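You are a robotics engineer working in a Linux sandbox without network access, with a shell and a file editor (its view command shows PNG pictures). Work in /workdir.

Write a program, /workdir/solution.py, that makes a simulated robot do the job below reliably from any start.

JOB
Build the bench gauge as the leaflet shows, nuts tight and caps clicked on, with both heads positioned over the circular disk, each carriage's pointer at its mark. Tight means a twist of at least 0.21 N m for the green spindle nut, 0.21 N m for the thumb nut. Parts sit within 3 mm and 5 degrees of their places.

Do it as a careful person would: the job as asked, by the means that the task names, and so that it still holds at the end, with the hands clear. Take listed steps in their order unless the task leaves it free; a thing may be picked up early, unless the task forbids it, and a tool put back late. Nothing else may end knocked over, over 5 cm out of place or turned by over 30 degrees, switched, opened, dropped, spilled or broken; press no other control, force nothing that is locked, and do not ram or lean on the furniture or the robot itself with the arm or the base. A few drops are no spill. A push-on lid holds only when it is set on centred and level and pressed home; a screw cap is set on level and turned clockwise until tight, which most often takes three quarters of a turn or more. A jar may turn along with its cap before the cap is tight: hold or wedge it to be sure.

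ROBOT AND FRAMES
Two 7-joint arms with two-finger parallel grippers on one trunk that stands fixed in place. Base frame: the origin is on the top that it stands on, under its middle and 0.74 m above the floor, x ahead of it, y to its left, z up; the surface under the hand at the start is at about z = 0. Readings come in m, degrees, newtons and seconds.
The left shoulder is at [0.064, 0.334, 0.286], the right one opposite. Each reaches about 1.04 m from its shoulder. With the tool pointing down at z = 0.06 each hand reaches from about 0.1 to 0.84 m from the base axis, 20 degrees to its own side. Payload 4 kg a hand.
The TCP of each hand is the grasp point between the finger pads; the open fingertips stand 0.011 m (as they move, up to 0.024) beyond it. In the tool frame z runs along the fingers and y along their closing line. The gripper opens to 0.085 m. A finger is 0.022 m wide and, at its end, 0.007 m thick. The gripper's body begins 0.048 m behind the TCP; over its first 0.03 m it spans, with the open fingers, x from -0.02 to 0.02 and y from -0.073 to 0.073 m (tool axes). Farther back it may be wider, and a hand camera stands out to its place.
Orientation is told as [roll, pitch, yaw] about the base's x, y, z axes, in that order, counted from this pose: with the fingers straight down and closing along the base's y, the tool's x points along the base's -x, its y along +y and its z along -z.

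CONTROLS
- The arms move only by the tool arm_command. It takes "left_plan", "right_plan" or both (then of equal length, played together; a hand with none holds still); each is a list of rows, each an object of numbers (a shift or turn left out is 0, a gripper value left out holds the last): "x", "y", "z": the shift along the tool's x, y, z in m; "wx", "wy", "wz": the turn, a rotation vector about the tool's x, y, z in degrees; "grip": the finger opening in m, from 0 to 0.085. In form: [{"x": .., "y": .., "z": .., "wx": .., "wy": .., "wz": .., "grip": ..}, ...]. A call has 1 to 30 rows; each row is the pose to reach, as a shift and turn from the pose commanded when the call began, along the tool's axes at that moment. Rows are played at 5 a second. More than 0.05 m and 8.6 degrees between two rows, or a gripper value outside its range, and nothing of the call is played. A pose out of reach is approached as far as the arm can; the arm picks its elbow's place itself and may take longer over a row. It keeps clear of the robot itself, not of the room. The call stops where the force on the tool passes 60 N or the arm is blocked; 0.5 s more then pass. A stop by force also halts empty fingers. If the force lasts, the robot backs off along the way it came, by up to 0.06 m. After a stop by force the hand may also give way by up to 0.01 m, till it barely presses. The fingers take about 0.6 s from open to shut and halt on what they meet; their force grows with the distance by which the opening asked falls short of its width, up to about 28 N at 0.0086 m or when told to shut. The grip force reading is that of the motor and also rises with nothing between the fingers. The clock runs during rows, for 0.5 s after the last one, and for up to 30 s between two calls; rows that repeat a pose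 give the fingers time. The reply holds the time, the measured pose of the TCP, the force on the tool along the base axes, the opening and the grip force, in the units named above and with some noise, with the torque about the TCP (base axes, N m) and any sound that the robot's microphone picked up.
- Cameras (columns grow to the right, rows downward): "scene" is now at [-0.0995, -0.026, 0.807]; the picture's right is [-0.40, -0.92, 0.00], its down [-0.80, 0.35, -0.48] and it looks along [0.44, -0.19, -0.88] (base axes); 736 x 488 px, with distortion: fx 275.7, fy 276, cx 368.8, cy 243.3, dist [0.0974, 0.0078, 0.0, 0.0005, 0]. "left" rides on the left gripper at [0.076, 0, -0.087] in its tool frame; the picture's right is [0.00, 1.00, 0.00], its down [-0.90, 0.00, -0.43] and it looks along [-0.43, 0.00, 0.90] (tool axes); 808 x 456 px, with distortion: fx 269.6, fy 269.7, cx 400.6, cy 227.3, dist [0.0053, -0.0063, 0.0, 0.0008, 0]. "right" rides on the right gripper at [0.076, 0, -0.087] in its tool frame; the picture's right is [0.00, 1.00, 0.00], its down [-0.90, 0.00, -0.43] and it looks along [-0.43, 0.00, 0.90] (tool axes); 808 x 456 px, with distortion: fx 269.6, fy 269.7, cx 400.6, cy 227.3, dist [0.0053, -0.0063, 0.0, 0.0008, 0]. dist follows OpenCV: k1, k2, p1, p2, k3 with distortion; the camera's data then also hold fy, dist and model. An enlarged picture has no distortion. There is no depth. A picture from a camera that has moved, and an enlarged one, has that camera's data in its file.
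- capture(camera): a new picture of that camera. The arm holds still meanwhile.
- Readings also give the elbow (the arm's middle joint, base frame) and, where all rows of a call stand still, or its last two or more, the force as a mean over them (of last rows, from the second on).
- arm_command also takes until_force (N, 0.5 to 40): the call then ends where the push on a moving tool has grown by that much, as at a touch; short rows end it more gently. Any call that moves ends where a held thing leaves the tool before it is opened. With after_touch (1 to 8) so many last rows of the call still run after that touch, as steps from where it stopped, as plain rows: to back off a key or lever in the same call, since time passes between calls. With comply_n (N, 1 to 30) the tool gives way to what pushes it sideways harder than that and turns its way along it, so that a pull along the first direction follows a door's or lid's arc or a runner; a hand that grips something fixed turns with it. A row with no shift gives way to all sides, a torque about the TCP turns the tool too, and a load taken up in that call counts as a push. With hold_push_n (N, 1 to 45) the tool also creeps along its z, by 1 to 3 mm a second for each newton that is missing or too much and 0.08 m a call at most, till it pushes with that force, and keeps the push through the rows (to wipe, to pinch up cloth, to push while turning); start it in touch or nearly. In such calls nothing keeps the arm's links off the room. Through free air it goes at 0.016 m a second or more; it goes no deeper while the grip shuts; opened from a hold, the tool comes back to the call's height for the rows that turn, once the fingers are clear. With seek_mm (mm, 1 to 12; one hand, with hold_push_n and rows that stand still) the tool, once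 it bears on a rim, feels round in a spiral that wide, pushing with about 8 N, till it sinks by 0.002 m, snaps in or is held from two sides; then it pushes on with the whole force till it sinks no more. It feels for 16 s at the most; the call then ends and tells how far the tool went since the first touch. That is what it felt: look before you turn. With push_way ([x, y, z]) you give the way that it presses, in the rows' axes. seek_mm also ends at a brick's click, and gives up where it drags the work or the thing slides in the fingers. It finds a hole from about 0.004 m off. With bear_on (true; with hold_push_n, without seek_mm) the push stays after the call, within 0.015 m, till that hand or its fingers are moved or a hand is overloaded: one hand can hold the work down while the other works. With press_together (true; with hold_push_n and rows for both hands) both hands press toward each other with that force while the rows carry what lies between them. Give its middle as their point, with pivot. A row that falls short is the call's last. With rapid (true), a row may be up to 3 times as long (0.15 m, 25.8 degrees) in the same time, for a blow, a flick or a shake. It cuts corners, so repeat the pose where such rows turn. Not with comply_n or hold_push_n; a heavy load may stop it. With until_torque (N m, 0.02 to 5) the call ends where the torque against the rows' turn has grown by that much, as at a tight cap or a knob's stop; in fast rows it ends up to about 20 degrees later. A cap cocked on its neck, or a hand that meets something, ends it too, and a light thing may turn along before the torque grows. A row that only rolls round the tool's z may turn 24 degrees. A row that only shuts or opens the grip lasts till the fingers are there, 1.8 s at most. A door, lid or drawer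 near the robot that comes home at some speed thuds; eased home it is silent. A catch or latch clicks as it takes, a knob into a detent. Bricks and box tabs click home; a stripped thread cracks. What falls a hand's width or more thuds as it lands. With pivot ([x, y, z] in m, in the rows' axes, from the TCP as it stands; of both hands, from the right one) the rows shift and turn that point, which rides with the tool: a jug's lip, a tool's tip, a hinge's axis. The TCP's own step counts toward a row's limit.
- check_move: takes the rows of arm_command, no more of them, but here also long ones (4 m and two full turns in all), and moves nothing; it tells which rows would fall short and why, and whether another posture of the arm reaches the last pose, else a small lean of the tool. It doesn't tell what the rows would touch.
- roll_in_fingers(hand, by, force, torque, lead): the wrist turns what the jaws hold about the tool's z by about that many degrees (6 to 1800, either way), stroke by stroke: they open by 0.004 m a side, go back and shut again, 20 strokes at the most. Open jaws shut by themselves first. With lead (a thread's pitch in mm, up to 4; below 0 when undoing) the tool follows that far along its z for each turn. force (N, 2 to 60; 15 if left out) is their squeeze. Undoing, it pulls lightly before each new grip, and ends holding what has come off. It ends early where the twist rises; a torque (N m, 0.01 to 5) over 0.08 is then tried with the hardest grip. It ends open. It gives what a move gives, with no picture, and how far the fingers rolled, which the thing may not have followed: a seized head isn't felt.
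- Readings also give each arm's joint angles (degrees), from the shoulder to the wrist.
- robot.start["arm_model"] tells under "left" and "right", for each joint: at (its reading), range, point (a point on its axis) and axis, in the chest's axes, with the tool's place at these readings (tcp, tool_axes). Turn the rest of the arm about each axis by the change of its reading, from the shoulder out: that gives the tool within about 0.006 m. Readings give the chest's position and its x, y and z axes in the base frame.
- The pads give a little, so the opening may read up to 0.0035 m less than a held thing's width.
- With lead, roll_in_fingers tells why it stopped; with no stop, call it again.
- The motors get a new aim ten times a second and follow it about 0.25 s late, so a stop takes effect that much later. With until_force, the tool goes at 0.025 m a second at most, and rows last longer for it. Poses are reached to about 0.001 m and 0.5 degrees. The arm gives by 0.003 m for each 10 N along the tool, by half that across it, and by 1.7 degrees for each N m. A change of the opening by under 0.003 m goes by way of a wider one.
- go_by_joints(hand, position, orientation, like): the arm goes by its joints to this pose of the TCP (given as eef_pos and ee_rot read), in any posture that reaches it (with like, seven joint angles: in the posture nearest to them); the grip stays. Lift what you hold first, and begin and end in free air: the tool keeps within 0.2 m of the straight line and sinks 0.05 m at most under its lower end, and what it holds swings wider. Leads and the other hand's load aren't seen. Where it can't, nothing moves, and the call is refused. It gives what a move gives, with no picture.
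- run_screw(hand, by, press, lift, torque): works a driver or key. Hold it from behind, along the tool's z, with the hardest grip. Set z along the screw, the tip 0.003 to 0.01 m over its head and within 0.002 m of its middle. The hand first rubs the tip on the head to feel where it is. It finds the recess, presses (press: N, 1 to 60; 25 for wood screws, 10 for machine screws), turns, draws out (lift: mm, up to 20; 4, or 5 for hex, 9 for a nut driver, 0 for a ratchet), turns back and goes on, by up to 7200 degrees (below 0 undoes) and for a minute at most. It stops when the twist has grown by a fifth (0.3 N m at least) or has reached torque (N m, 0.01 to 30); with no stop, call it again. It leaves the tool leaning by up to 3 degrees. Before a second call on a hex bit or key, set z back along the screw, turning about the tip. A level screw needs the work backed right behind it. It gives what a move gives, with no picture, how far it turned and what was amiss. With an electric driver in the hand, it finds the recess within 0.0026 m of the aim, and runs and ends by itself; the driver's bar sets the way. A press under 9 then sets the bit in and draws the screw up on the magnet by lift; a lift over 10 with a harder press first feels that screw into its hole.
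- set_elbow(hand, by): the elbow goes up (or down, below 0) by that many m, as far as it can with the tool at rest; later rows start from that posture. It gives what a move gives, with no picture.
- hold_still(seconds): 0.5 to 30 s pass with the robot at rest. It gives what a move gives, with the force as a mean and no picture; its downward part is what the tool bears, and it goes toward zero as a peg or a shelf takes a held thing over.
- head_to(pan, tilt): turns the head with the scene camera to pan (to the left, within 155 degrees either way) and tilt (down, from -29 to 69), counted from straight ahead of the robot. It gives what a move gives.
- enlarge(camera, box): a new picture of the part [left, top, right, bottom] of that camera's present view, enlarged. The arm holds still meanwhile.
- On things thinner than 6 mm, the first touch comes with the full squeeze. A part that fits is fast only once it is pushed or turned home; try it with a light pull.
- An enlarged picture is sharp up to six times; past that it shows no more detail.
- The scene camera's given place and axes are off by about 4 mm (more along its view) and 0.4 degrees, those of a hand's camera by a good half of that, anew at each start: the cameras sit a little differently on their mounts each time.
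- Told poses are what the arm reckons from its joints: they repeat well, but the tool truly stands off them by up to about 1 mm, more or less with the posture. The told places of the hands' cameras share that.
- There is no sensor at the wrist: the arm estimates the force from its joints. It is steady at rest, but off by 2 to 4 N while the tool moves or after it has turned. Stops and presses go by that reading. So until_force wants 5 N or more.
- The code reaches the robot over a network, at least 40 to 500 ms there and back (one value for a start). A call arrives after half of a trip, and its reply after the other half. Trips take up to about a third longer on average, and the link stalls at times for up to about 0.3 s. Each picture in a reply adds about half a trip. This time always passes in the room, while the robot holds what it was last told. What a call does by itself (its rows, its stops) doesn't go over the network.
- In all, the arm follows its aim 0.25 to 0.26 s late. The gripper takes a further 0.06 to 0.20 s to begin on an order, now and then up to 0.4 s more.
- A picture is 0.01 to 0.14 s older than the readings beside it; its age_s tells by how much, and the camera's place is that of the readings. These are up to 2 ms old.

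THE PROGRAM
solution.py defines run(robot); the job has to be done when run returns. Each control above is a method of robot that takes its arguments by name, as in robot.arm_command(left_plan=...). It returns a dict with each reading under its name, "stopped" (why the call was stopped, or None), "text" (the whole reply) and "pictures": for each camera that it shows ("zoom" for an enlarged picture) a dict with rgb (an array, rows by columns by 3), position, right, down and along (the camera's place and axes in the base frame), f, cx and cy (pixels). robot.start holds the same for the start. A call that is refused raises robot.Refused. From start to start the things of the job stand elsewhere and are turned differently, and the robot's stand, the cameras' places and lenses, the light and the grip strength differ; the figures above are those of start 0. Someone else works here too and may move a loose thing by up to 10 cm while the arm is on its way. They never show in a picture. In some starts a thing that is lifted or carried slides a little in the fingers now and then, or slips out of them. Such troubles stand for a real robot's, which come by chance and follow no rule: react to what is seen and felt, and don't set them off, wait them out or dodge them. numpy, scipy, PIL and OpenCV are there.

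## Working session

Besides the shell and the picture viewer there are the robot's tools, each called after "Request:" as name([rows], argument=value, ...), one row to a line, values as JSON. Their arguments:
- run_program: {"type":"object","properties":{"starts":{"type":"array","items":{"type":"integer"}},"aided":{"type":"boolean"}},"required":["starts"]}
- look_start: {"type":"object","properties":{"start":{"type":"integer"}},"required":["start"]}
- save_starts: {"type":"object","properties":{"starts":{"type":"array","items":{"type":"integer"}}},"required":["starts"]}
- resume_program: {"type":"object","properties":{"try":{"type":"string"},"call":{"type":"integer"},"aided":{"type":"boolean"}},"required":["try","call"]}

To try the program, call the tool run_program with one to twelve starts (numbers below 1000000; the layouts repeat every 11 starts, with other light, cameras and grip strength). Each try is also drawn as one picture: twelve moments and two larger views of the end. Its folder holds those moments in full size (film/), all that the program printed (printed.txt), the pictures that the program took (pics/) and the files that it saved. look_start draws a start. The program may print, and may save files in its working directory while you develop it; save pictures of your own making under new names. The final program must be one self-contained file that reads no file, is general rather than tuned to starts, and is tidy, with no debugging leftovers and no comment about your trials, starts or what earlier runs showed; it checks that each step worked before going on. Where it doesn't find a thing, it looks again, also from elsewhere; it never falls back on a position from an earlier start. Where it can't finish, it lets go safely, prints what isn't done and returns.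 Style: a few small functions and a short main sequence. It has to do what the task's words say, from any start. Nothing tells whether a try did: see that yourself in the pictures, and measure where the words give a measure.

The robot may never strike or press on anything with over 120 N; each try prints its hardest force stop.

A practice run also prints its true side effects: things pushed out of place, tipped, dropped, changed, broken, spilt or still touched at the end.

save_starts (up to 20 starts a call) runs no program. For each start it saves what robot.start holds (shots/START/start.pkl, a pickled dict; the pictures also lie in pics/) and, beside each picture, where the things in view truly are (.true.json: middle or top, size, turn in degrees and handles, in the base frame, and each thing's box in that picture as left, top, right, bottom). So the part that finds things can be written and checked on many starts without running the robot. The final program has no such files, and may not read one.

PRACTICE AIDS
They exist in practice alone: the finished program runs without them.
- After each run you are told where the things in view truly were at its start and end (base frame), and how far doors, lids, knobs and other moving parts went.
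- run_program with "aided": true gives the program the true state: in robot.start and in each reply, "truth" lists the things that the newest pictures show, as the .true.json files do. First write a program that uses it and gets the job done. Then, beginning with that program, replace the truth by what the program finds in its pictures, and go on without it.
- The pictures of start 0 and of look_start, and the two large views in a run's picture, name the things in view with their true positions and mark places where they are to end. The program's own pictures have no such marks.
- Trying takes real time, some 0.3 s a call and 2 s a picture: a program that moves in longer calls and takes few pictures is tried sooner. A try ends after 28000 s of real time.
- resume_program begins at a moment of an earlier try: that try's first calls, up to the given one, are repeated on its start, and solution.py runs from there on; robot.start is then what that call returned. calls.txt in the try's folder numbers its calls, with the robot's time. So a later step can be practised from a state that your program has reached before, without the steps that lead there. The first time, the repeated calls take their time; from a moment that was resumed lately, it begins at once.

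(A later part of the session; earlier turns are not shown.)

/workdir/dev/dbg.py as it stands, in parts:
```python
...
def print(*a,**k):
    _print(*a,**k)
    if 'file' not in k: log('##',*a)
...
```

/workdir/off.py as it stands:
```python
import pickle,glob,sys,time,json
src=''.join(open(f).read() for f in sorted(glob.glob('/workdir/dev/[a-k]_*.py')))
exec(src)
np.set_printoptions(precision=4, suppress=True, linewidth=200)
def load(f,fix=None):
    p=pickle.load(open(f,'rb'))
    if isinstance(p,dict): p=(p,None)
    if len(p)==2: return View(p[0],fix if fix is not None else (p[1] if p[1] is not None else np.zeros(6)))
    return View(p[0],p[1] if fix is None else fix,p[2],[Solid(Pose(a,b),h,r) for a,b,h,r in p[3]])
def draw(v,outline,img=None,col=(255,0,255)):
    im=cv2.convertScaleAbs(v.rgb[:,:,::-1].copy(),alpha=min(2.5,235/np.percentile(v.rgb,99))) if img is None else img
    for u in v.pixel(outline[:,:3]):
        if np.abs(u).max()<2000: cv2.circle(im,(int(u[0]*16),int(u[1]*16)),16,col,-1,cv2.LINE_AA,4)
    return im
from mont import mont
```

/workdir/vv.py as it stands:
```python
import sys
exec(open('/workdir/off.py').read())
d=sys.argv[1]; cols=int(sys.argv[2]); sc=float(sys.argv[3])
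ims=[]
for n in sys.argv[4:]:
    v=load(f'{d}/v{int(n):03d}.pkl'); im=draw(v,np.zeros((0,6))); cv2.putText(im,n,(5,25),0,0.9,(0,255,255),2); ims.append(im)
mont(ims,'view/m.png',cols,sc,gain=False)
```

```bash
cd /workdir; python vv.py runs/022_start5 3 0.6 62 63 64 66 67 69; n=$(grep -n "look 62" runs/022_start5/log.txt | head -1 | cut -d: -f1); sed -n "$n,$((n+20))p" runs/022_start5/log.txt | cut -c1-220
```

```text
454 l look 62
take head bracket [ 113.5 -110.6    0. ] yaw 164.9 tilt 0.0 s 0.78 was head bracket [ 113.9 -110.1    0. ] yaw 164.8 tilt 0.0 s 0.76 left lean 0 0.049999999999999996
455 l arm_c  t 910.3 [  98.9 -106.5   47.5] [-0.1, 0.0, -15.2] F [3.8, -0.8, 2.4] w 0.0503 j3 -2.3 j7 108.2 ex 0.0959 tz -0.48 
456 l arm_c {'until_force': 10} t 911.9 [  99.1 -106.4   25. ] [-0.1, 0.0, -15.2] F [0.6, -0.6, 1.2] w 0.0503 j3 -0.9 j7 109.5 ex 0.0941 tz 0.01 
457 l arm_c  t 913.8 [  99.1 -106.6   25.3] [-0.2, -0.1, -15.2] F [0.5, -0.4, 0.8] w 0.036 j3 -0.9 j7 109.4 ex 0.0941 tz -0.03 
458 l check every row is in reach
459 l arm_c  t 921.7 [223.3 -40.3 201.5] [-0.2, -0.1, 41.3] F [-1.4, 0.0, 0.2] w 0.036 j3 13.2 j7 77.8 ex 0.0992 tz 0.28 
460 l arm_c  t 924.3 [348.2  25.1 200.7] [-0.1, -0.3, 97.3] F [-2.7, -1.0, -3.7] w 0.036 j3 28.5 j7 48.2 ex 0.129 tz 0.63 
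461 l arm_c  t 927.2 [430.1  69.7  37.4] [-0.1, 0.2, 135.0] F [-4.1, -0.8, -0.7] w 0.036 j3 29.1 j7 38.3 ex 0.2341 tz 0.59 
463 l look 63
inhand head bracket [(np.float64(0.03), array([-0.5, -0. ,  0. ]), 0.0), (np.float64(0.09), array([10.1,  0. , -3.9]), -11.9)]
464 l arm_c  t 930.2 [430.1  69.4  30.6] [-0.4, -0.2, 135.1] F [-3.0, -0.7, -1.4] w 0.036 j3 28.9 j7 38.0 ex 0.2371 tz 0.74 
465 l arm_c  t 931.1 [430.1  69.4  30.4] [-0.3, -0.2, 135.0] F [-3.2, -1.4, -2.2] w 0.036 j3 28.8 j7 38.1 ex 0.2371 tz 0.66 
466 l arm_c  t 932.0 [430.   69.5  30.5] [-0.3, -0.3, 135.0] F [-3.8, -1.7, -2.1] w 0.036 j3 28.9 j7 38.1 ex 0.2371 tz 0.66 
467 l arm_c  t 933.0 [430.1  69.5  30.5] [-0.3, -0.3, 135.0] F [-4.3, -1.6, -2.2] w 0.036 j3 28.9 j7 38.1 ex 0.2371 tz 0.69 
468 l arm_c  t 933.9 [431.3  69.   30.9] [-0.3, -0.2, 135.0] F [-3.8, -1.4, -2.7] w 0.036 j3 28.9 j7 38.1 ex 0.238 tz 0.69 
469 l arm_c {'until_force': 6} t 935.1 [430.7  69.7  23.1] [-0.2, 0.2, 135.1] F [0.6, -0.3, 2.6] w 0.036 j3 27.9 j7 38.8 ex 0.242 tz -0.16 
470 l arm_c  t 936.2 [430.7  69.7  23.1] [-0.3, 0.1, 135.0] F [-0.4, 0.3, 1.3] w 0.0435 j3 27.9 j7 38.8 ex 0.242 tz -0.12 
471 l arm_c  t 937.3 [430.3  69.6  47.7] [-0.2, 0.1, 135.0] F [0.4, 0.3, -2.1] w 0.0435 j3 29.6 j7 37.0 ex 0.2291 tz -0.24 
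472 l arm_c  t 938.6 [431.   69.4 102.9] [-0.3, 0.2, 135.0] F [0.9, -0.2, -1.6] w 0.0435 j3 34.2 j7 33.9 ex 0.2001 tz -0.05 
473 l arm_c  t 941.7 [431.9  70.  299.8] [-0.3, 0.2, 135.0] F [0.2, -0.5, 0.0] w 0.0435 j3 41.3 j7 24.4 ex 0.1442 tz -0.22 
```

View /workdir/view/m.png

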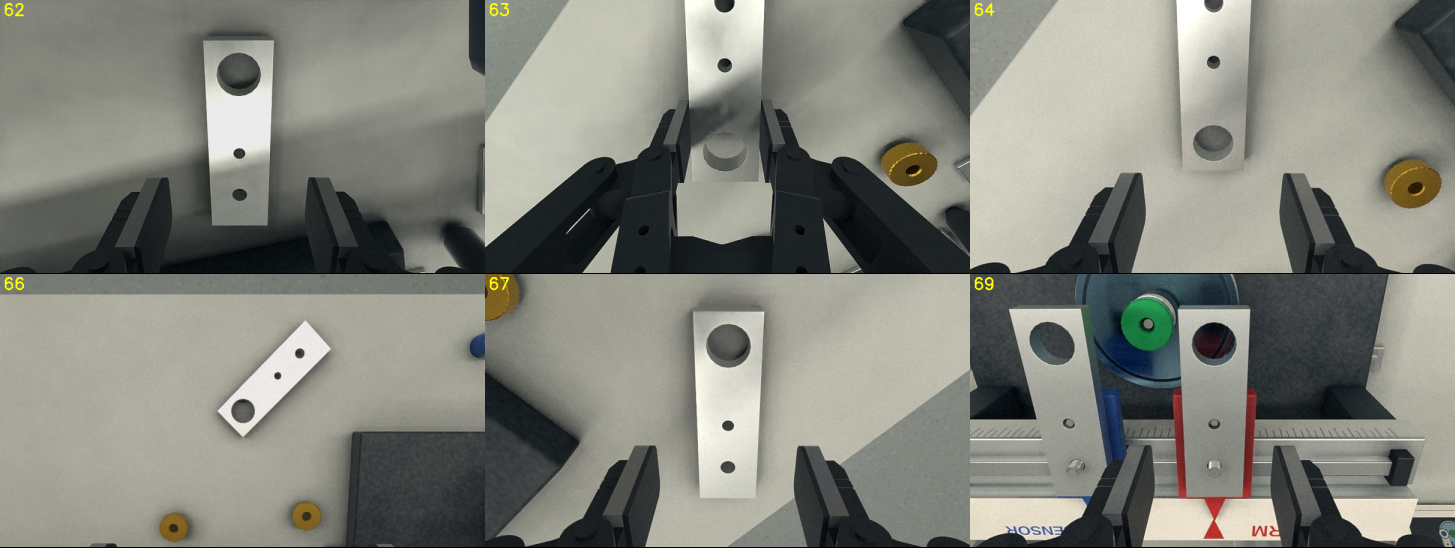

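```bash
cd /workdir; for s in 0 1 2 3 4 5 6 7 8 9 10; do awk -v s=$s '{for(i=1;i<=NF;i++) if($i=="ex" && $(i+1)<-0.06){print s": "substr($0,1,170)}}' runs/022_start$s/log.txt | head -6; done; grep -h "inhand" runs/022_start*/log.txt | sed -E 's/np.float64//g; s/array//g; s/[][()]//g' | awk -F'[ ,]+' '{n=($3~/^[0-9]/)?$2:$2" "$3; for(i=3;i<=NF;i++) if($i~/^-?[0-9]/){a=$i;b=$(i+5);break}; m=(a>b)?a:b; print n, m}' | sort | awk '{k=$1" "$2; v=$NF; if(NF==2)k=$1; if(!(k in lo)||v<lo[k])lo[k]=v; if(v>hi[k])hi[k]=v; c[k]++} END{for(k in lo) print k, lo[k], hi[k], c[k]}'
```

```text
0: 350 r arm_c  t 655.4 [ 202.5 -247.3  267. ] [0.1, 15.0, 149.7] F [-1.1, 1.0, -0.1] w 0.0852 j3 -22.2 j7 -74.2 ex -0.095 tz -0.21 
0: 353 r arm_c  t 657.9 [ 203.3 -247.2  299.9] [0.1, 14.9, 149.8] F [0.3, 0.7, -1.0] w 0.0852 j3 -20.2 j7 -71.4 ex -0.1048 tz -0.24 
0: 625 l arm_c  t 1168.6 [188.9 209.1 221.9] [0.2, 15.3, -120.0] F [-1.0, -0.9, -0.6] w 0.0852 j3 -63.6 j7 -104.6 ex -0.0651 tz -0.14 
0: 628 l arm_c  t 1173.6 [188.7 209.2 300.4] [0.2, 15.1, -120.1] F [-1.1, -1.1, -1.3] w 0.0852 j3 -48.2 j7 -95.7 ex -0.1071 tz -0.19 
0: 741 r arm_c  t 1336.2 [ 211.6 -150.   266.6] [0.2, 15.1, -119.7] F [0.1, 2.2, -0.2] w 0.0852 j3 -13.5 j7 29.3 ex -0.0648 tz -0.09 
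0: 744 r arm_c  t 1338.8 [ 211.5 -150.2  300.3] [0.1, 15.1, -119.8] F [-1.0, 2.3, -0.8] w 0.0852 j3 -12.4 j7 28.8 ex -0.077 tz -0.23 
1: 363 r arm_c  t 683.1 [ 212.8 -287.9  266.7] [0.1, 15.1, 120.2] F [-0.6, 0.3, 0.9] w 0.0851 j3 -12.8 j7 -101.1 ex -0.0609 tz -0.11 
1: 366 r arm_c  t 685.8 [ 212.9 -287.5  299.9] [0.0, 15.0, 120.2] F [-0.1, -0.8, -0.2] w 0.0851 j3 -12.0 j7 -98.5 ex -0.073 tz 0.02 
1: 418 r arm_c  t 772.9 [ 219.1 -243.9  300.2] [-0.1, 15.1, 150.0] F [0.0, 1.0, 1.3] w 0.0851 j3 -12.4 j7 -78.0 ex -0.0658 tz -0.32 
1: 519 r arm_c  t 996.8 [ 201.  -178.6  267. ] [0.3, 15.0, -179.9] F [-0.8, 0.5, -0.2] w 0.0847 j3 -34.6 j7 -44.0 ex -0.104 tz -0.08 
1: 522 r arm_c  t 999.5 [ 201.9 -178.2  300.1] [0.2, 14.9, -179.9] F [-1.4, 0.2, 0.1] w 0.0847 j3 -31.5 j7 -41.8 ex -0.1131 tz -0.05 
2: 565 r arm_c  t 1212.8 [ 204.5 -216.6  266.6] [0.2, 15.2, 150.0] F [1.3, 0.0, 0.8] w 0.0852 j3 -39.1 j7 -68.2 ex -0.1122 tz 0.17 
2: 568 r arm_c  t 1216.0 [ 204.5 -216.7  300.8] [0.1, 15.1, 150.0] F [1.0, 1.0, 0.1] w 0.0852 j3 -35.2 j7 -65.4 ex -0.123 tz -0.18 
2: 667 l arm_c  t 1449.8 [134.3 146.3 300.3] [0.2, 14.9, -150.2] F [-2.7, -2.5, -4.8] w 0.0848 j3 -48.8 j7 -98.1 ex -0.0609 tz 0.18 
2: 757 r arm_c  t 1598.4 [ 294.5 -295.1  302.5] [-0.2, 15.0, 150.0] F [0.6, 1.3, -1.6] w 0.0848 j3 -25.9 j7 -40.1 ex -0.076 tz -0.13 
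3: 379 r arm_c  t 717.7 [ 212.2 -286.6  267. ] [-0.1, 14.9, 119.7] F [1.6, 0.3, -0.4] w 0.0851 j3 -18.2 j7 -97.6 ex -0.0729 tz -0.22 
3: 382 r arm_c  t 720.3 [ 211.5 -286.5  299.3] [0.0, 15.0, 119.9] F [-0.2, -0.6, -0.1] w 0.0851 j3 -16.1 j7 -95.6 ex -0.0842 tz -0.03 
4: 362 r arm_c  t 676.7 [ 211.8 -287.2  266.8] [0.0, 15.0, 119.8] F [0.8, -0.1, 0.8] w 0.0852 j3 -13.1 j7 -101.4 ex -0.0608 tz -0.06 
4: 365 r arm_c  t 679.4 [ 212.2 -286.1  300.1] [-0.1, 14.9, 120.0] F [-0.3, -0.4, 0.6] w 0.0852 j3 -12.2 j7 -98.7 ex -0.0731 tz -0.19 
4: 713 r arm_c  t 1322.0 [ 296.6 -245.   303. ] [-0.1, 15.0, 149.7] F [1.6, 1.2, 0.3] w 0.0852 j3 -43.3 j7 -45.9 ex -0.0689 tz -0.05 
4: 738 r arm_c  t 1354.3 [ 200.2 -180.5  267.1] [0.2, 14.8, -179.8] F [0.7, 0.3, 0.5] w 0.0848 j3 -34.7 j7 -42.1 ex -0.1099 tz -0.17 
4: 741 r arm_c  t 1357.1 [ 199.6 -180.2  299.5] [0.0, 14.9, -179.6] F [-0.3, 0.6, 0.3] w 0.0848 j3 -31.3 j7 -39.8 ex -0.121 tz -0.23 
5: 347 r arm_c  t 716.1 [ 211.8 -288.   266.7] [0.2, 14.9, 119.7] F [1.2, 1.2, -1.8] w 0.0853 j3 -13.2 j7 -100.9 ex -0.0611 tz -0.01 
5: 350 r arm_c  t 719.2 [ 211.7 -287.7  300.1] [0.2, 15.0, 119.9] F [-0.4, -1.6, -3.7] w 0.0853 j3 -12.4 j7 -98.3 ex -0.0739 tz -0.04 
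5: 703 r arm_c  t 1470.2 [ 254.6 -245.6  291. ] [-0.2, 15.1, 149.9] F [1.1, -1.4, -1.0] w 0.0853 j3 -33.0 j7 -53.9 ex -0.0991 tz 0.0 
7: 392 r arm_c  t 754.6 [ 213.8 -287.1  300.3] [0.2, 14.9, 120.1] F [1.1, -0.3, -1.7] w 0.0852 j3 -11.9 j7 -98.4 ex -0.071 tz 0.13 
7: 550 r arm_c  t 1102.9 [ 201.7 -178.8  266.6] [0.1, 15.4, 179.6] F [2.0, 0.7, -1.2] w 0.0852 j3 -40.0 j7 -32.6 ex -0.1411 tz -0.01 
7: 553 r arm_c  t 1105.8 [ 200.7 -178.8  300.2] [0.0, 15.3, 179.7] F [2.0, 1.0, -0.9] w 0.0852 j3 -36.1 j7 -31.3 ex -0.149 tz 0.06 
7: 635 l arm_c  t 1331.5 [ 60.1 167.4 220.5] [-1.1, 13.7, -151.8] F [-0.5, 0.1, -0.6] w 0.0852 j3 -64.6 j7 -95.6 ex -0.1341 tz 0.1 ['the left forearm leant on something, up 
7: 636 l arm_c  t 1333.0 [ 60.3 167.3 300.4] [-1.0, 13.7, -151.8] F [-1.3, 0.3, -1.8] w 0.0852 j3 -51.0 j7 -95.2 ex -0.128 tz -0.12 
9: 369 r arm_c  t 779.2 [ 212.  -287.4  267. ] [0.0, 14.9, 119.9] F [0.6, -0.2, 0.1] w 0.0853 j3 -13.0 j7 -100.8 ex -0.0619 tz 0.1 
9: 372 r arm_c  t 782.7 [ 212.5 -287.3  299.5] [0.0, 14.9, 120.1] F [0.0, -2.1, -1.4] w 0.0853 j3 -12.2 j7 -98.2 ex -0.0741 tz 0.18 
9: 739 r arm_c  t 1578.7 [ 200.  -179.8  267.3] [0.1, 15.1, 180.0] F [1.2, -1.9, -1.1] w 0.0847 j3 -35.5 j7 -41.2 ex -0.1149 tz 0.0 
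9: 742 r arm_c  t 1582.0 [ 200.3 -179.2  300.3] [-0.1, 15.0, -180.0] F [-0.4, -0.7, -1.0] w 0.0847 j3 -32.2 j7 -39.2 ex -0.1238 tz -0.16 
10: 358 r arm_c  t 673.9 [ 212.8 -286.2  299.8] [0.1, 14.8, 119.9] F [0.1, 3.4, -1.3] w 0.085 j3 -12.0 j7 -98.5 ex -0.0721 tz -0.05 
10: 647 l arm_c  t 1321.4 [178.2 200.3 221.8] [0.1, 15.0, -119.8] F [1.4, 0.2, -0.5] w 0.085 j3 -65.9 j7 -105.1 ex -0.0739 tz -0.14 
10: 650 l arm_c  t 1327.2 [178.  200.2 300. ] [0.2, 14.9, -119.8] F [-1.5, 0.4, -0.3] w 0.085 j3 -50.3 j7 -97.5 ex -0.111 tz -0.23 
sensor head 0.56 0.81 12
head bracket 0.09 0.8 20
arm head 0.6 0.75 9
disk rest 0.23 0.7 31
disk 0.58 0.68 11
turntable 0.53 0.62 11
thumb nut 0.23 0.52 20
spacer ring 0.49 0.61 11
filter cap 0.3 0.66 9
lamp cap 0.27 0.62 9
green spindle 0.47 0.55 10
clamp collar 0.37 0.6 10
```

```bash
cd /workdir; for s in 0 1 2 3 4 5 6 7 8 9 10; do echo "== $s: $(grep '^##' runs/022_start$s/log.txt | cut -c4-70 | uniq -c | head -8 | tr '\n' ';' | tr -s ' ')"; done; grep -h -B6 "left the tool'\]" runs/022_start*/log.txt | grep -E "^take|left the tool" | cut -c1-130; ls shots/0 shots/0/pics; python - <<'EOF'
import json
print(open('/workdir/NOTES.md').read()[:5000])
EOF
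```

```text
== 0:  1 the fingers did not get the head bracket; 1 The gauge is built.;
== 1:  1 the fingers did not get the spacer ring; 1 the left arm stopped: stopped in row 16 (left hand): the held thing; 1 The gauge is built.;
== 2:  8 the right arm stopped: the pose is out of its reach; 1 The gauge is built.;
== 3:  1 the right arm stopped: stopped in row 17 (right hand): the held thi; 12 the right arm stopped: the pose is out of its reach; 1 no grasp was found for the head bracket; 18 the right arm stopped: the pose is out of its reach; 1 no grasp was found for the head bracket; 18 the right arm stopped: the pose is out of its reach; 1 no grasp was found for the head bracket; 18 the right arm stopped: the pose is out of its reach;
== 4:  1 The gauge is built.;
== 5:  1 the head bracket is not where it was; 1 The gauge is built.;
== 6:  8 no grasp was found for the disk rest; 1 Not done: disk rests and all that follows, because the disk rest co;
== 7:  1 the fingers did not get the spacer ring; 1 the disk rest does not sit right; 1 the left arm stopped: stopped in row 4 (left hand): the arm was blo; 1 The gauge is built.;
== 8:  1 The gauge is built.;
== 9:  1 the fingers did not get the disk rest; 1 The gauge is built.;
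== 10:  1 The gauge is built.;
738 l arm_c  t 1455.8 [322.7  53.7 265.8] [-0.2, -0.2, 165.3] F [1.9, 1.0, 1.4] w 0.0 j3 -14.9 j7 -35.6 ex 0.142 tz -0.05 ['heard:
take head bracket [ 191.2 -533.9    0. ] yaw -106.9 tilt 0.0 s 0.65 was head bracket [ 190.7 -533.1    0. ] yaw -106.8 tilt 0.0 s 
416 r arm_c  t 774.6 [ 244.2 -390.8  210.5] [0.5, 0.4, 122.4] F [0.0, 1.5, -1.4] w 0.0 j3 -21.5 j7 -34.2 ex 0.0079 tz -0.26 ['stop
shots/0:
pics
start.pkl

shots/0/pics:
000_left.json
000_left.png
000_left.true.json
000_right.json
000_right.png
000_right.true.json
000_scene.json
000_scene.png
000_scene.true.json
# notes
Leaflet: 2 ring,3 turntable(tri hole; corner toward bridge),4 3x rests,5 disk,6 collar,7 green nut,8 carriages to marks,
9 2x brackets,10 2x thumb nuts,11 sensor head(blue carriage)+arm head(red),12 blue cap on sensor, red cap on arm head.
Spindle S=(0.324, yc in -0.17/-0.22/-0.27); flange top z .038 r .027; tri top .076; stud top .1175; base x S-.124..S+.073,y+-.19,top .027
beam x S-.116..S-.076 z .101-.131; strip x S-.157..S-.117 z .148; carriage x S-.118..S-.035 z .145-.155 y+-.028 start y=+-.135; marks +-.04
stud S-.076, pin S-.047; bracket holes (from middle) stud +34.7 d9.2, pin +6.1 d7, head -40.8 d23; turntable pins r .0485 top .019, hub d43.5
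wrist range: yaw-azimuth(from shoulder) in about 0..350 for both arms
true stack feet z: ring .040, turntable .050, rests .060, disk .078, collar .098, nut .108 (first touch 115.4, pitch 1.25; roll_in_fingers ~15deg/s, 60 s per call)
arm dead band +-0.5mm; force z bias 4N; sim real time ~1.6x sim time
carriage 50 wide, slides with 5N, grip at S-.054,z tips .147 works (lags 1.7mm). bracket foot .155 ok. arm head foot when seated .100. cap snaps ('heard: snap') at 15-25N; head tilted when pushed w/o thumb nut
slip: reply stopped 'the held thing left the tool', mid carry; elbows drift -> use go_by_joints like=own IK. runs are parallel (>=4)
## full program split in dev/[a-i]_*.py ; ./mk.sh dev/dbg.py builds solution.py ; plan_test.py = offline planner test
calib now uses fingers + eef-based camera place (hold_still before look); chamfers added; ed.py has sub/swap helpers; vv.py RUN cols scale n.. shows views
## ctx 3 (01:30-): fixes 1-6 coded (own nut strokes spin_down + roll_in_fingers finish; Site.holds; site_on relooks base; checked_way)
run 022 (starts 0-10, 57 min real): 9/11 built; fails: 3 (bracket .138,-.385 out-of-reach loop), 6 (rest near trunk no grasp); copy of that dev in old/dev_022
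```

```bash
cd /workdir; for s in 0 1 7 9; do echo "== $s"; grep -B9 -A0 "did not get" runs/022_start$s/log.txt | cut -c1-175 | grep -v "check every"; grep -A25 "did not get" runs/022_start$s/log.txt | grep -m1 "^take" | cut -c1-100; done; grep -B14 -A22 "does not sit" runs/022_start7/log.txt | grep -v "go_by\|check every" | cut -c1-170
```

```text
== 0
406 r look 60
take head bracket [ 141.2 -438.4    0. ] yaw -1.4 tilt 0.0 s 0.74 was head bracket [ 141.1 -438.2    0. ] yaw -1.3 tilt 0.0 s 0.70 right lean 30 0.049999999999999996
407 r arm_c  t 736.6 [ 171.1 -439.5   47. ] [-0.1, -30.0, 178.6] F [0.2, -0.1, 0.5] w 0.0509 j3 -8.0 j7 -2.2 ex 0.275 tz 0.08 
408 r arm_c {'until_force': 10} t 738.0 [ 161.6 -439.2   28.3] [0.1, -29.9, 178.6] F [0.6, 2.1, 1.9] w 0.0509 j3 -5.5 j7 -4.4 ex 0.294 tz 0.16 
409 r arm_c  t 738.8 [ 161.2 -439.    28.2] [0.2, -29.9, 178.6] F [1.2, 1.1, 3.0] w 0.0509 j3 -5.4 j7 -4.6 ex 0.2942 tz 0.1 
410 r arm_c  t 739.9 [ 160.5 -439.3   27.5] [-0.2, -30.1, 178.9] F [-0.6, 1.3, -1.6] w 0.0 j3 -5.5 j7 -4.3 ex 0.295 tz 0.02 
411 r arm_c  t 741.1 [ 160.6 -439.3   27.6] [-0.1, -30.1, 178.8] F [-0.4, 1.2, -1.4] w 0.0497 j3 -5.5 j7 -4.3 ex 0.2949 tz -0.07 
412 r arm_c  t 742.7 [ 200.6 -438.8   96.8] [-0.1, -30.0, 178.9] F [-1.3, 0.8, -2.4] w 0.0497 j3 -11.6 j7 2.5 ex 0.2331 tz -0.08 
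## the fingers did not get the head bracket
take head bracket [ 213.2 -480.4    0. ] yaw 14.3 tilt 0.0 s 0.71 was head bracket [ 213.  -480.6   
== 1
90 r arm_c  t 200.8 [ 252.1 -539.3   45.3] [0.0, -0.1, 135.0] F [-1.0, 2.0, -0.4] w 0.0619 j3 -0.1 j7 2.6 ex 0.1889 tz -0.3 
91 r arm_c {'until_force': 10} t 202.3 [ 252.7 -539.3   23.7] [0.0, 0.0, 135.0] F [1.4, -0.6, 1.6] w 0.0619 j3 -0.1 j7 2.6 ex 0.207 tz 0.05 
92 r arm_c  t 203.1 [ 253.4 -538.5   24. ] [0.0, 0.0, 135.0] F [1.8, -1.1, 1.6] w 0.0619 j3 0.0 j7 2.5 ex 0.2069 tz 0.02 
93 r arm_c  t 203.8 [ 253.3 -538.4   24. ] [0.0, 0.0, 135.0] F [1.5, -1.1, 1.8] w 0.0619 j3 -0.1 j7 2.5 ex 0.2069 tz 0.03 
94 r arm_c  t 204.6 [ 252.5 -538.    23.8] [0.0, 0.0, 135.0] F [1.3, -0.7, 0.8] w 0.0619 j3 -0.1 j7 2.5 ex 0.2069 tz 0.01 
95 r arm_c  t 205.4 [ 251.9 -539.    23.9] [0.0, 0.0, 135.0] F [2.0, -0.2, 1.2] w 0.0619 j3 -0.1 j7 2.7 ex 0.2062 tz -0.02 
96 r arm_c  t 206.8 [ 251.9 -539.1   24.1] [0.0, 0.0, 134.9] F [1.1, -0.4, 3.1] w 0.0 j3 -0.1 j7 2.7 ex 0.2061 tz -0.06 
97 r arm_c  t 208.2 [ 252.1 -539.    23.3] [0.0, 0.1, 135.0] F [1.3, 0.0, 1.8] w 0.0619 j3 -0.1 j7 2.7 ex 0.2068 tz -0.08 
98 r arm_c  t 209.8 [ 252.2 -537.9  104. ] [0.0, 0.1, 135.0] F [1.6, -1.8, 1.5] w 0.0619 j3 0.1 j7 2.6 ex 0.142 tz -0.06 
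## the fingers did not get the spacer ring
take spacer ring [ 234.4 -632.     0. ] yaw 120.0 tilt 0.0 s 0.68 was spacer ring [ 235.5 -632.3    
== 7
101 r look 25
take spacer ring [ 476.6 -328.     0. ] yaw 180.0 tilt 0.0 s 0.70 was spacer ring [ 477.1 -328.1    0. ] yaw 180.0 tilt 0.0 s 0.83 right lean 0 0.062
102 r arm_c  t 229.2 [ 476.7 -327.7   45. ] [0.1, -0.2, -180.0] F [-3.7, 2.5, 2.6] w 0.062 j3 -0.4 j7 -0.7 ex 0.3131 tz -0.03 
103 r arm_c {'until_force': 10} t 230.7 [ 477.2 -328.1   23.6] [0.1, -0.2, -180.0] F [0.2, -1.2, 0.7] w 0.062 j3 -0.3 j7 -0.7 ex 0.3291 tz 0.1 
104 r arm_c  t 231.7 [ 476.3 -328.    24.2] [-0.1, 0.2, -179.9] F [0.5, -0.8, -1.2] w 0.062 j3 -0.6 j7 -0.4 ex 0.3272 tz 0.17 
105 r arm_c  t 233.2 [ 476.8 -327.5   24.7] [-0.1, 0.2, -179.9] F [1.4, 0.0, 0.7] w 0.0 j3 -0.6 j7 -0.5 ex 0.3272 tz 0.14 
106 r arm_c  t 234.6 [ 476.6 -328.4   24.4] [-0.1, 0.2, -180.0] F [-0.1, -0.8, -0.9] w 0.0628 j3 -0.6 j7 -0.4 ex 0.3269 tz 0.07 
107 r arm_c  t 236.3 [ 476.6 -328.5  104.2] [-0.2, 0.3, -180.0] F [0.4, -0.5, -2.0] w 0.0628 j3 -0.9 j7 -0.3 ex 0.2689 tz 0.1 
## the fingers did not get the spacer ring
take spacer ring [ 495.1 -264.6    0. ] yaw -165.0 tilt 0.0 s 0.70 was spacer ring [ 495.7 -264.3   
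== 9
145 r look 31
take disk rest [ 250.3 -626.4    0. ] yaw 120.0 tilt 0.0 s 0.82 was disk rest [ 250.6 -626.7    0. ] yaw 120.0 tilt 0.0 s 0.79 right lean 15 0.03
146 r arm_c  t 333.0 [ 254.8 -633.6   55.2] [0.0, -15.2, 120.1] F [-1.3, 2.3, -0.7] w 0.0304 j3 -0.9 j7 -2.1 ex 0.193 tz 0.0 
147 r arm_c {'until_force': 10} t 334.7 [ 251.9 -629.    33.6] [0.0, -15.1, 120.1] F [0.5, 0.8, -0.9] w 0.0304 j3 -0.7 j7 -2.0 ex 0.2 tz 0.04 
148 r arm_c  t 335.8 [ 251.9 -629.    33.8] [0.0, -15.1, 120.1] F [0.3, 0.9, -0.8] w 0.0299 j3 -0.7 j7 -2.0 ex 0.2 tz 0.0 
149 r arm_c  t 336.7 [ 251.8 -629.    33.7] [0.0, -15.1, 120.1] F [0.4, 1.0, -1.2] w 0.0299 j3 -0.7 j7 -2.0 ex 0.2 tz -0.01 
150 r arm_c  t 338.1 [ 251.8 -629.    33.8] [-0.3, -14.7, 120.2] F [-0.1, 0.7, -1.5] w 0.0 j3 -0.9 j7 -1.7 ex 0.198 tz -0.02 
151 r arm_c  t 339.6 [ 251.7 -629.    33.7] [-0.3, -14.7, 119.7] F [-0.2, 0.4, -1.7] w 0.0299 j3 -0.9 j7 -1.9 ex 0.198 tz 0.03 
152 r arm_c  t 341.4 [ 261.4 -646.2  111.4] [0.0, -14.8, 119.5] F [0.5, 0.0, -2.3] w 0.0299 j3 -0.3 j7 -2.1 ex 0.178 tz 0.08 
## the fingers did not get the disk rest
take disk rest [ 186.3 -638.2    0. ] yaw 105.0 tilt 0.0 s 0.78 was disk rest [ 186.2 -638.5    0. ]
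180 r arm_c {'until_force': 7} t 350.4 [ 278.6 -217.2  102.4] [0.3, 0.2, 178.7] F [0.4, 0.0, 3.6] w 0.016 j3 -5.3 j7 -32.9 ex 0.16 tz -0.02 ['stopped in row 3 (right hand
181 r arm_c {'hold_push_n': 12, 'seek_mm': 4} t 354.7 [ 276.9 -218.8   91.9] [0.3, 0.2, 178.4] F [0.2, 0.1, 4.4] w 0.016 j3 -4.7 j7 -33.5 ex 0.1709 tz 0.03 ['the right to
short disk rest [-0.6757 -1.1879 -1.6005]
182 r arm_c  t 355.9 [ 276.9 -218.5   90.6] [0.3, 0.2, 178.4] F [0.8, 0.8, 2.2] w 0.0237 j3 -4.7 j7 -33.6 ex 0.173 tz 0.0 
183 r arm_c  t 357.0 [ 276.9 -219.3  116.1] [0.3, 0.2, 178.4] F [0.9, 0.6, 0.0] w 0.0237 j3 -5.5 j7 -32.1 ex 0.142 tz -0.1 
184 r arm_c  t 358.2 [ 276.3 -217.9  171.3] [0.3, 0.2, 178.4] F [1.1, 0.9, 0.3] w 0.0237 j3 -6.2 j7 -30.2 ex 0.0849 tz 0.05 
186 r look 37
confirm disk rest [ 276.5 -218.8   60. ] yaw 178.5 tilt 0.0 s 0.84 [-0.8972 -1.1865  0.    ]
187 r arm_c  t 361.4 [ 276.3 -218.3  300.5] [0.3, 0.2, 178.4] F [1.0, 1.2, 0.6] w 0.0237 j3 -5.8 j7 -27.9 ex 0.009 tz 0.07 
190 r arm_c  t 368.5 [ 278.  -217.3  208. ] [-0.2, 0.1, -89.9] F [1.8, -0.3, 1.1] w 0.0852 j3 1.8 j7 63.4 ex 0.0581 tz 0.07 
192 r look 38
confirm2 disk rest [ 277.5 -218.7   62.3] yaw 178.5 tilt 0.3 s 0.66 [ 0.0961 -1.1121  2.2828]
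## the disk rest does not sit right
193 r arm_c  t 372.3 [ 325.8 -252.8  185.4] [-0.1, 14.9, -89.9] F [1.9, 0.5, 1.0] w 0.0852 j3 6.5 j7 105.9 ex 0.1021 tz 0.11 
195 r look 39
base turntable [ 326.3 -219.8   50. ] yaw 179.9 tilt 0.0 s 0.71 [ 0.3982 -0.8957  0.    ]
196 r arm_c  t 376.1 [ 277.6 -182.6  206.1] [0.0, -14.8, -90.2] F [2.7, -1.3, 0.2] w 0.0852 j3 6.1 j7 38.9 ex 0.1073 tz -0.12 
198 r look 40
199 r arm_c  t 379.7 [ 277.8 -254.7  205.6] [0.0, 15.2, -89.7] F [1.5, 0.5, -0.5] w 0.0852 j3 34.8 j7 100.0 ex 0.037 tz 0.16 
201 r look 41
measured disk rest [ 277.5 -219.6   59.8] yaw 178.5 tilt 0.5 s 0.83 was disk rest [ 277.5 -218.7   62.3] yaw 178.5 tilt 0.3 s 0.73
202 r arm_c  t 383.4 [ 276.5 -254.7  300.1] [0.1, 15.1, -89.7] F [3.1, 1.0, 0.5] w 0.0852 j3 28.3 j7 85.9 ex -0.017 tz 0.12 
205 r arm_c  t 387.5 [ 325.5 -253.4  185.4] [0.1, 14.8, -89.9] F [2.9, 0.8, 0.6] w 0.0852 j3 1.1 j7 105.1 ex 0.101 tz 0.11 
207 r look 42
base turntable [ 326.5 -219.8   50. ] yaw 178.6 tilt 0.0 s 0.71 [0.2401 0.0094 0.    ]
208 r arm_c  t 392.0 [ 326.6 -253.7  300.1] [0.0, 15.0, -90.1] F [2.6, -0.7, -0.1] w 0.0852 j3 1.3 j7 96.2 ex 0.0311 tz 0.11 
211 r arm_c  t 399.6 [ 284.1 -487.4  111.1] [-0.1, -15.1, 150.0] F [0.3, 0.0, 2.2] w 0.03 j3 1.3 j7 4.0 ex 0.203 tz -0.02 
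214 r look 43
take disk rest [ 263.2 -476.5    0. ] yaw 150.0 tilt 0.0 s 0.83 was disk rest [ 263.5 -476.3    0. ] yaw 150.0 tilt 0.0 s 0.76 right lean 15 0.03
215 r arm_c  t 403.2 [ 270.  -480.6   54.8] [-0.1, -15.2, 150.0] F [1.1, 0.6, 2.3] w 0.03 j3 1.5 j7 4.3 ex 0.2399 tz -0.16 
```

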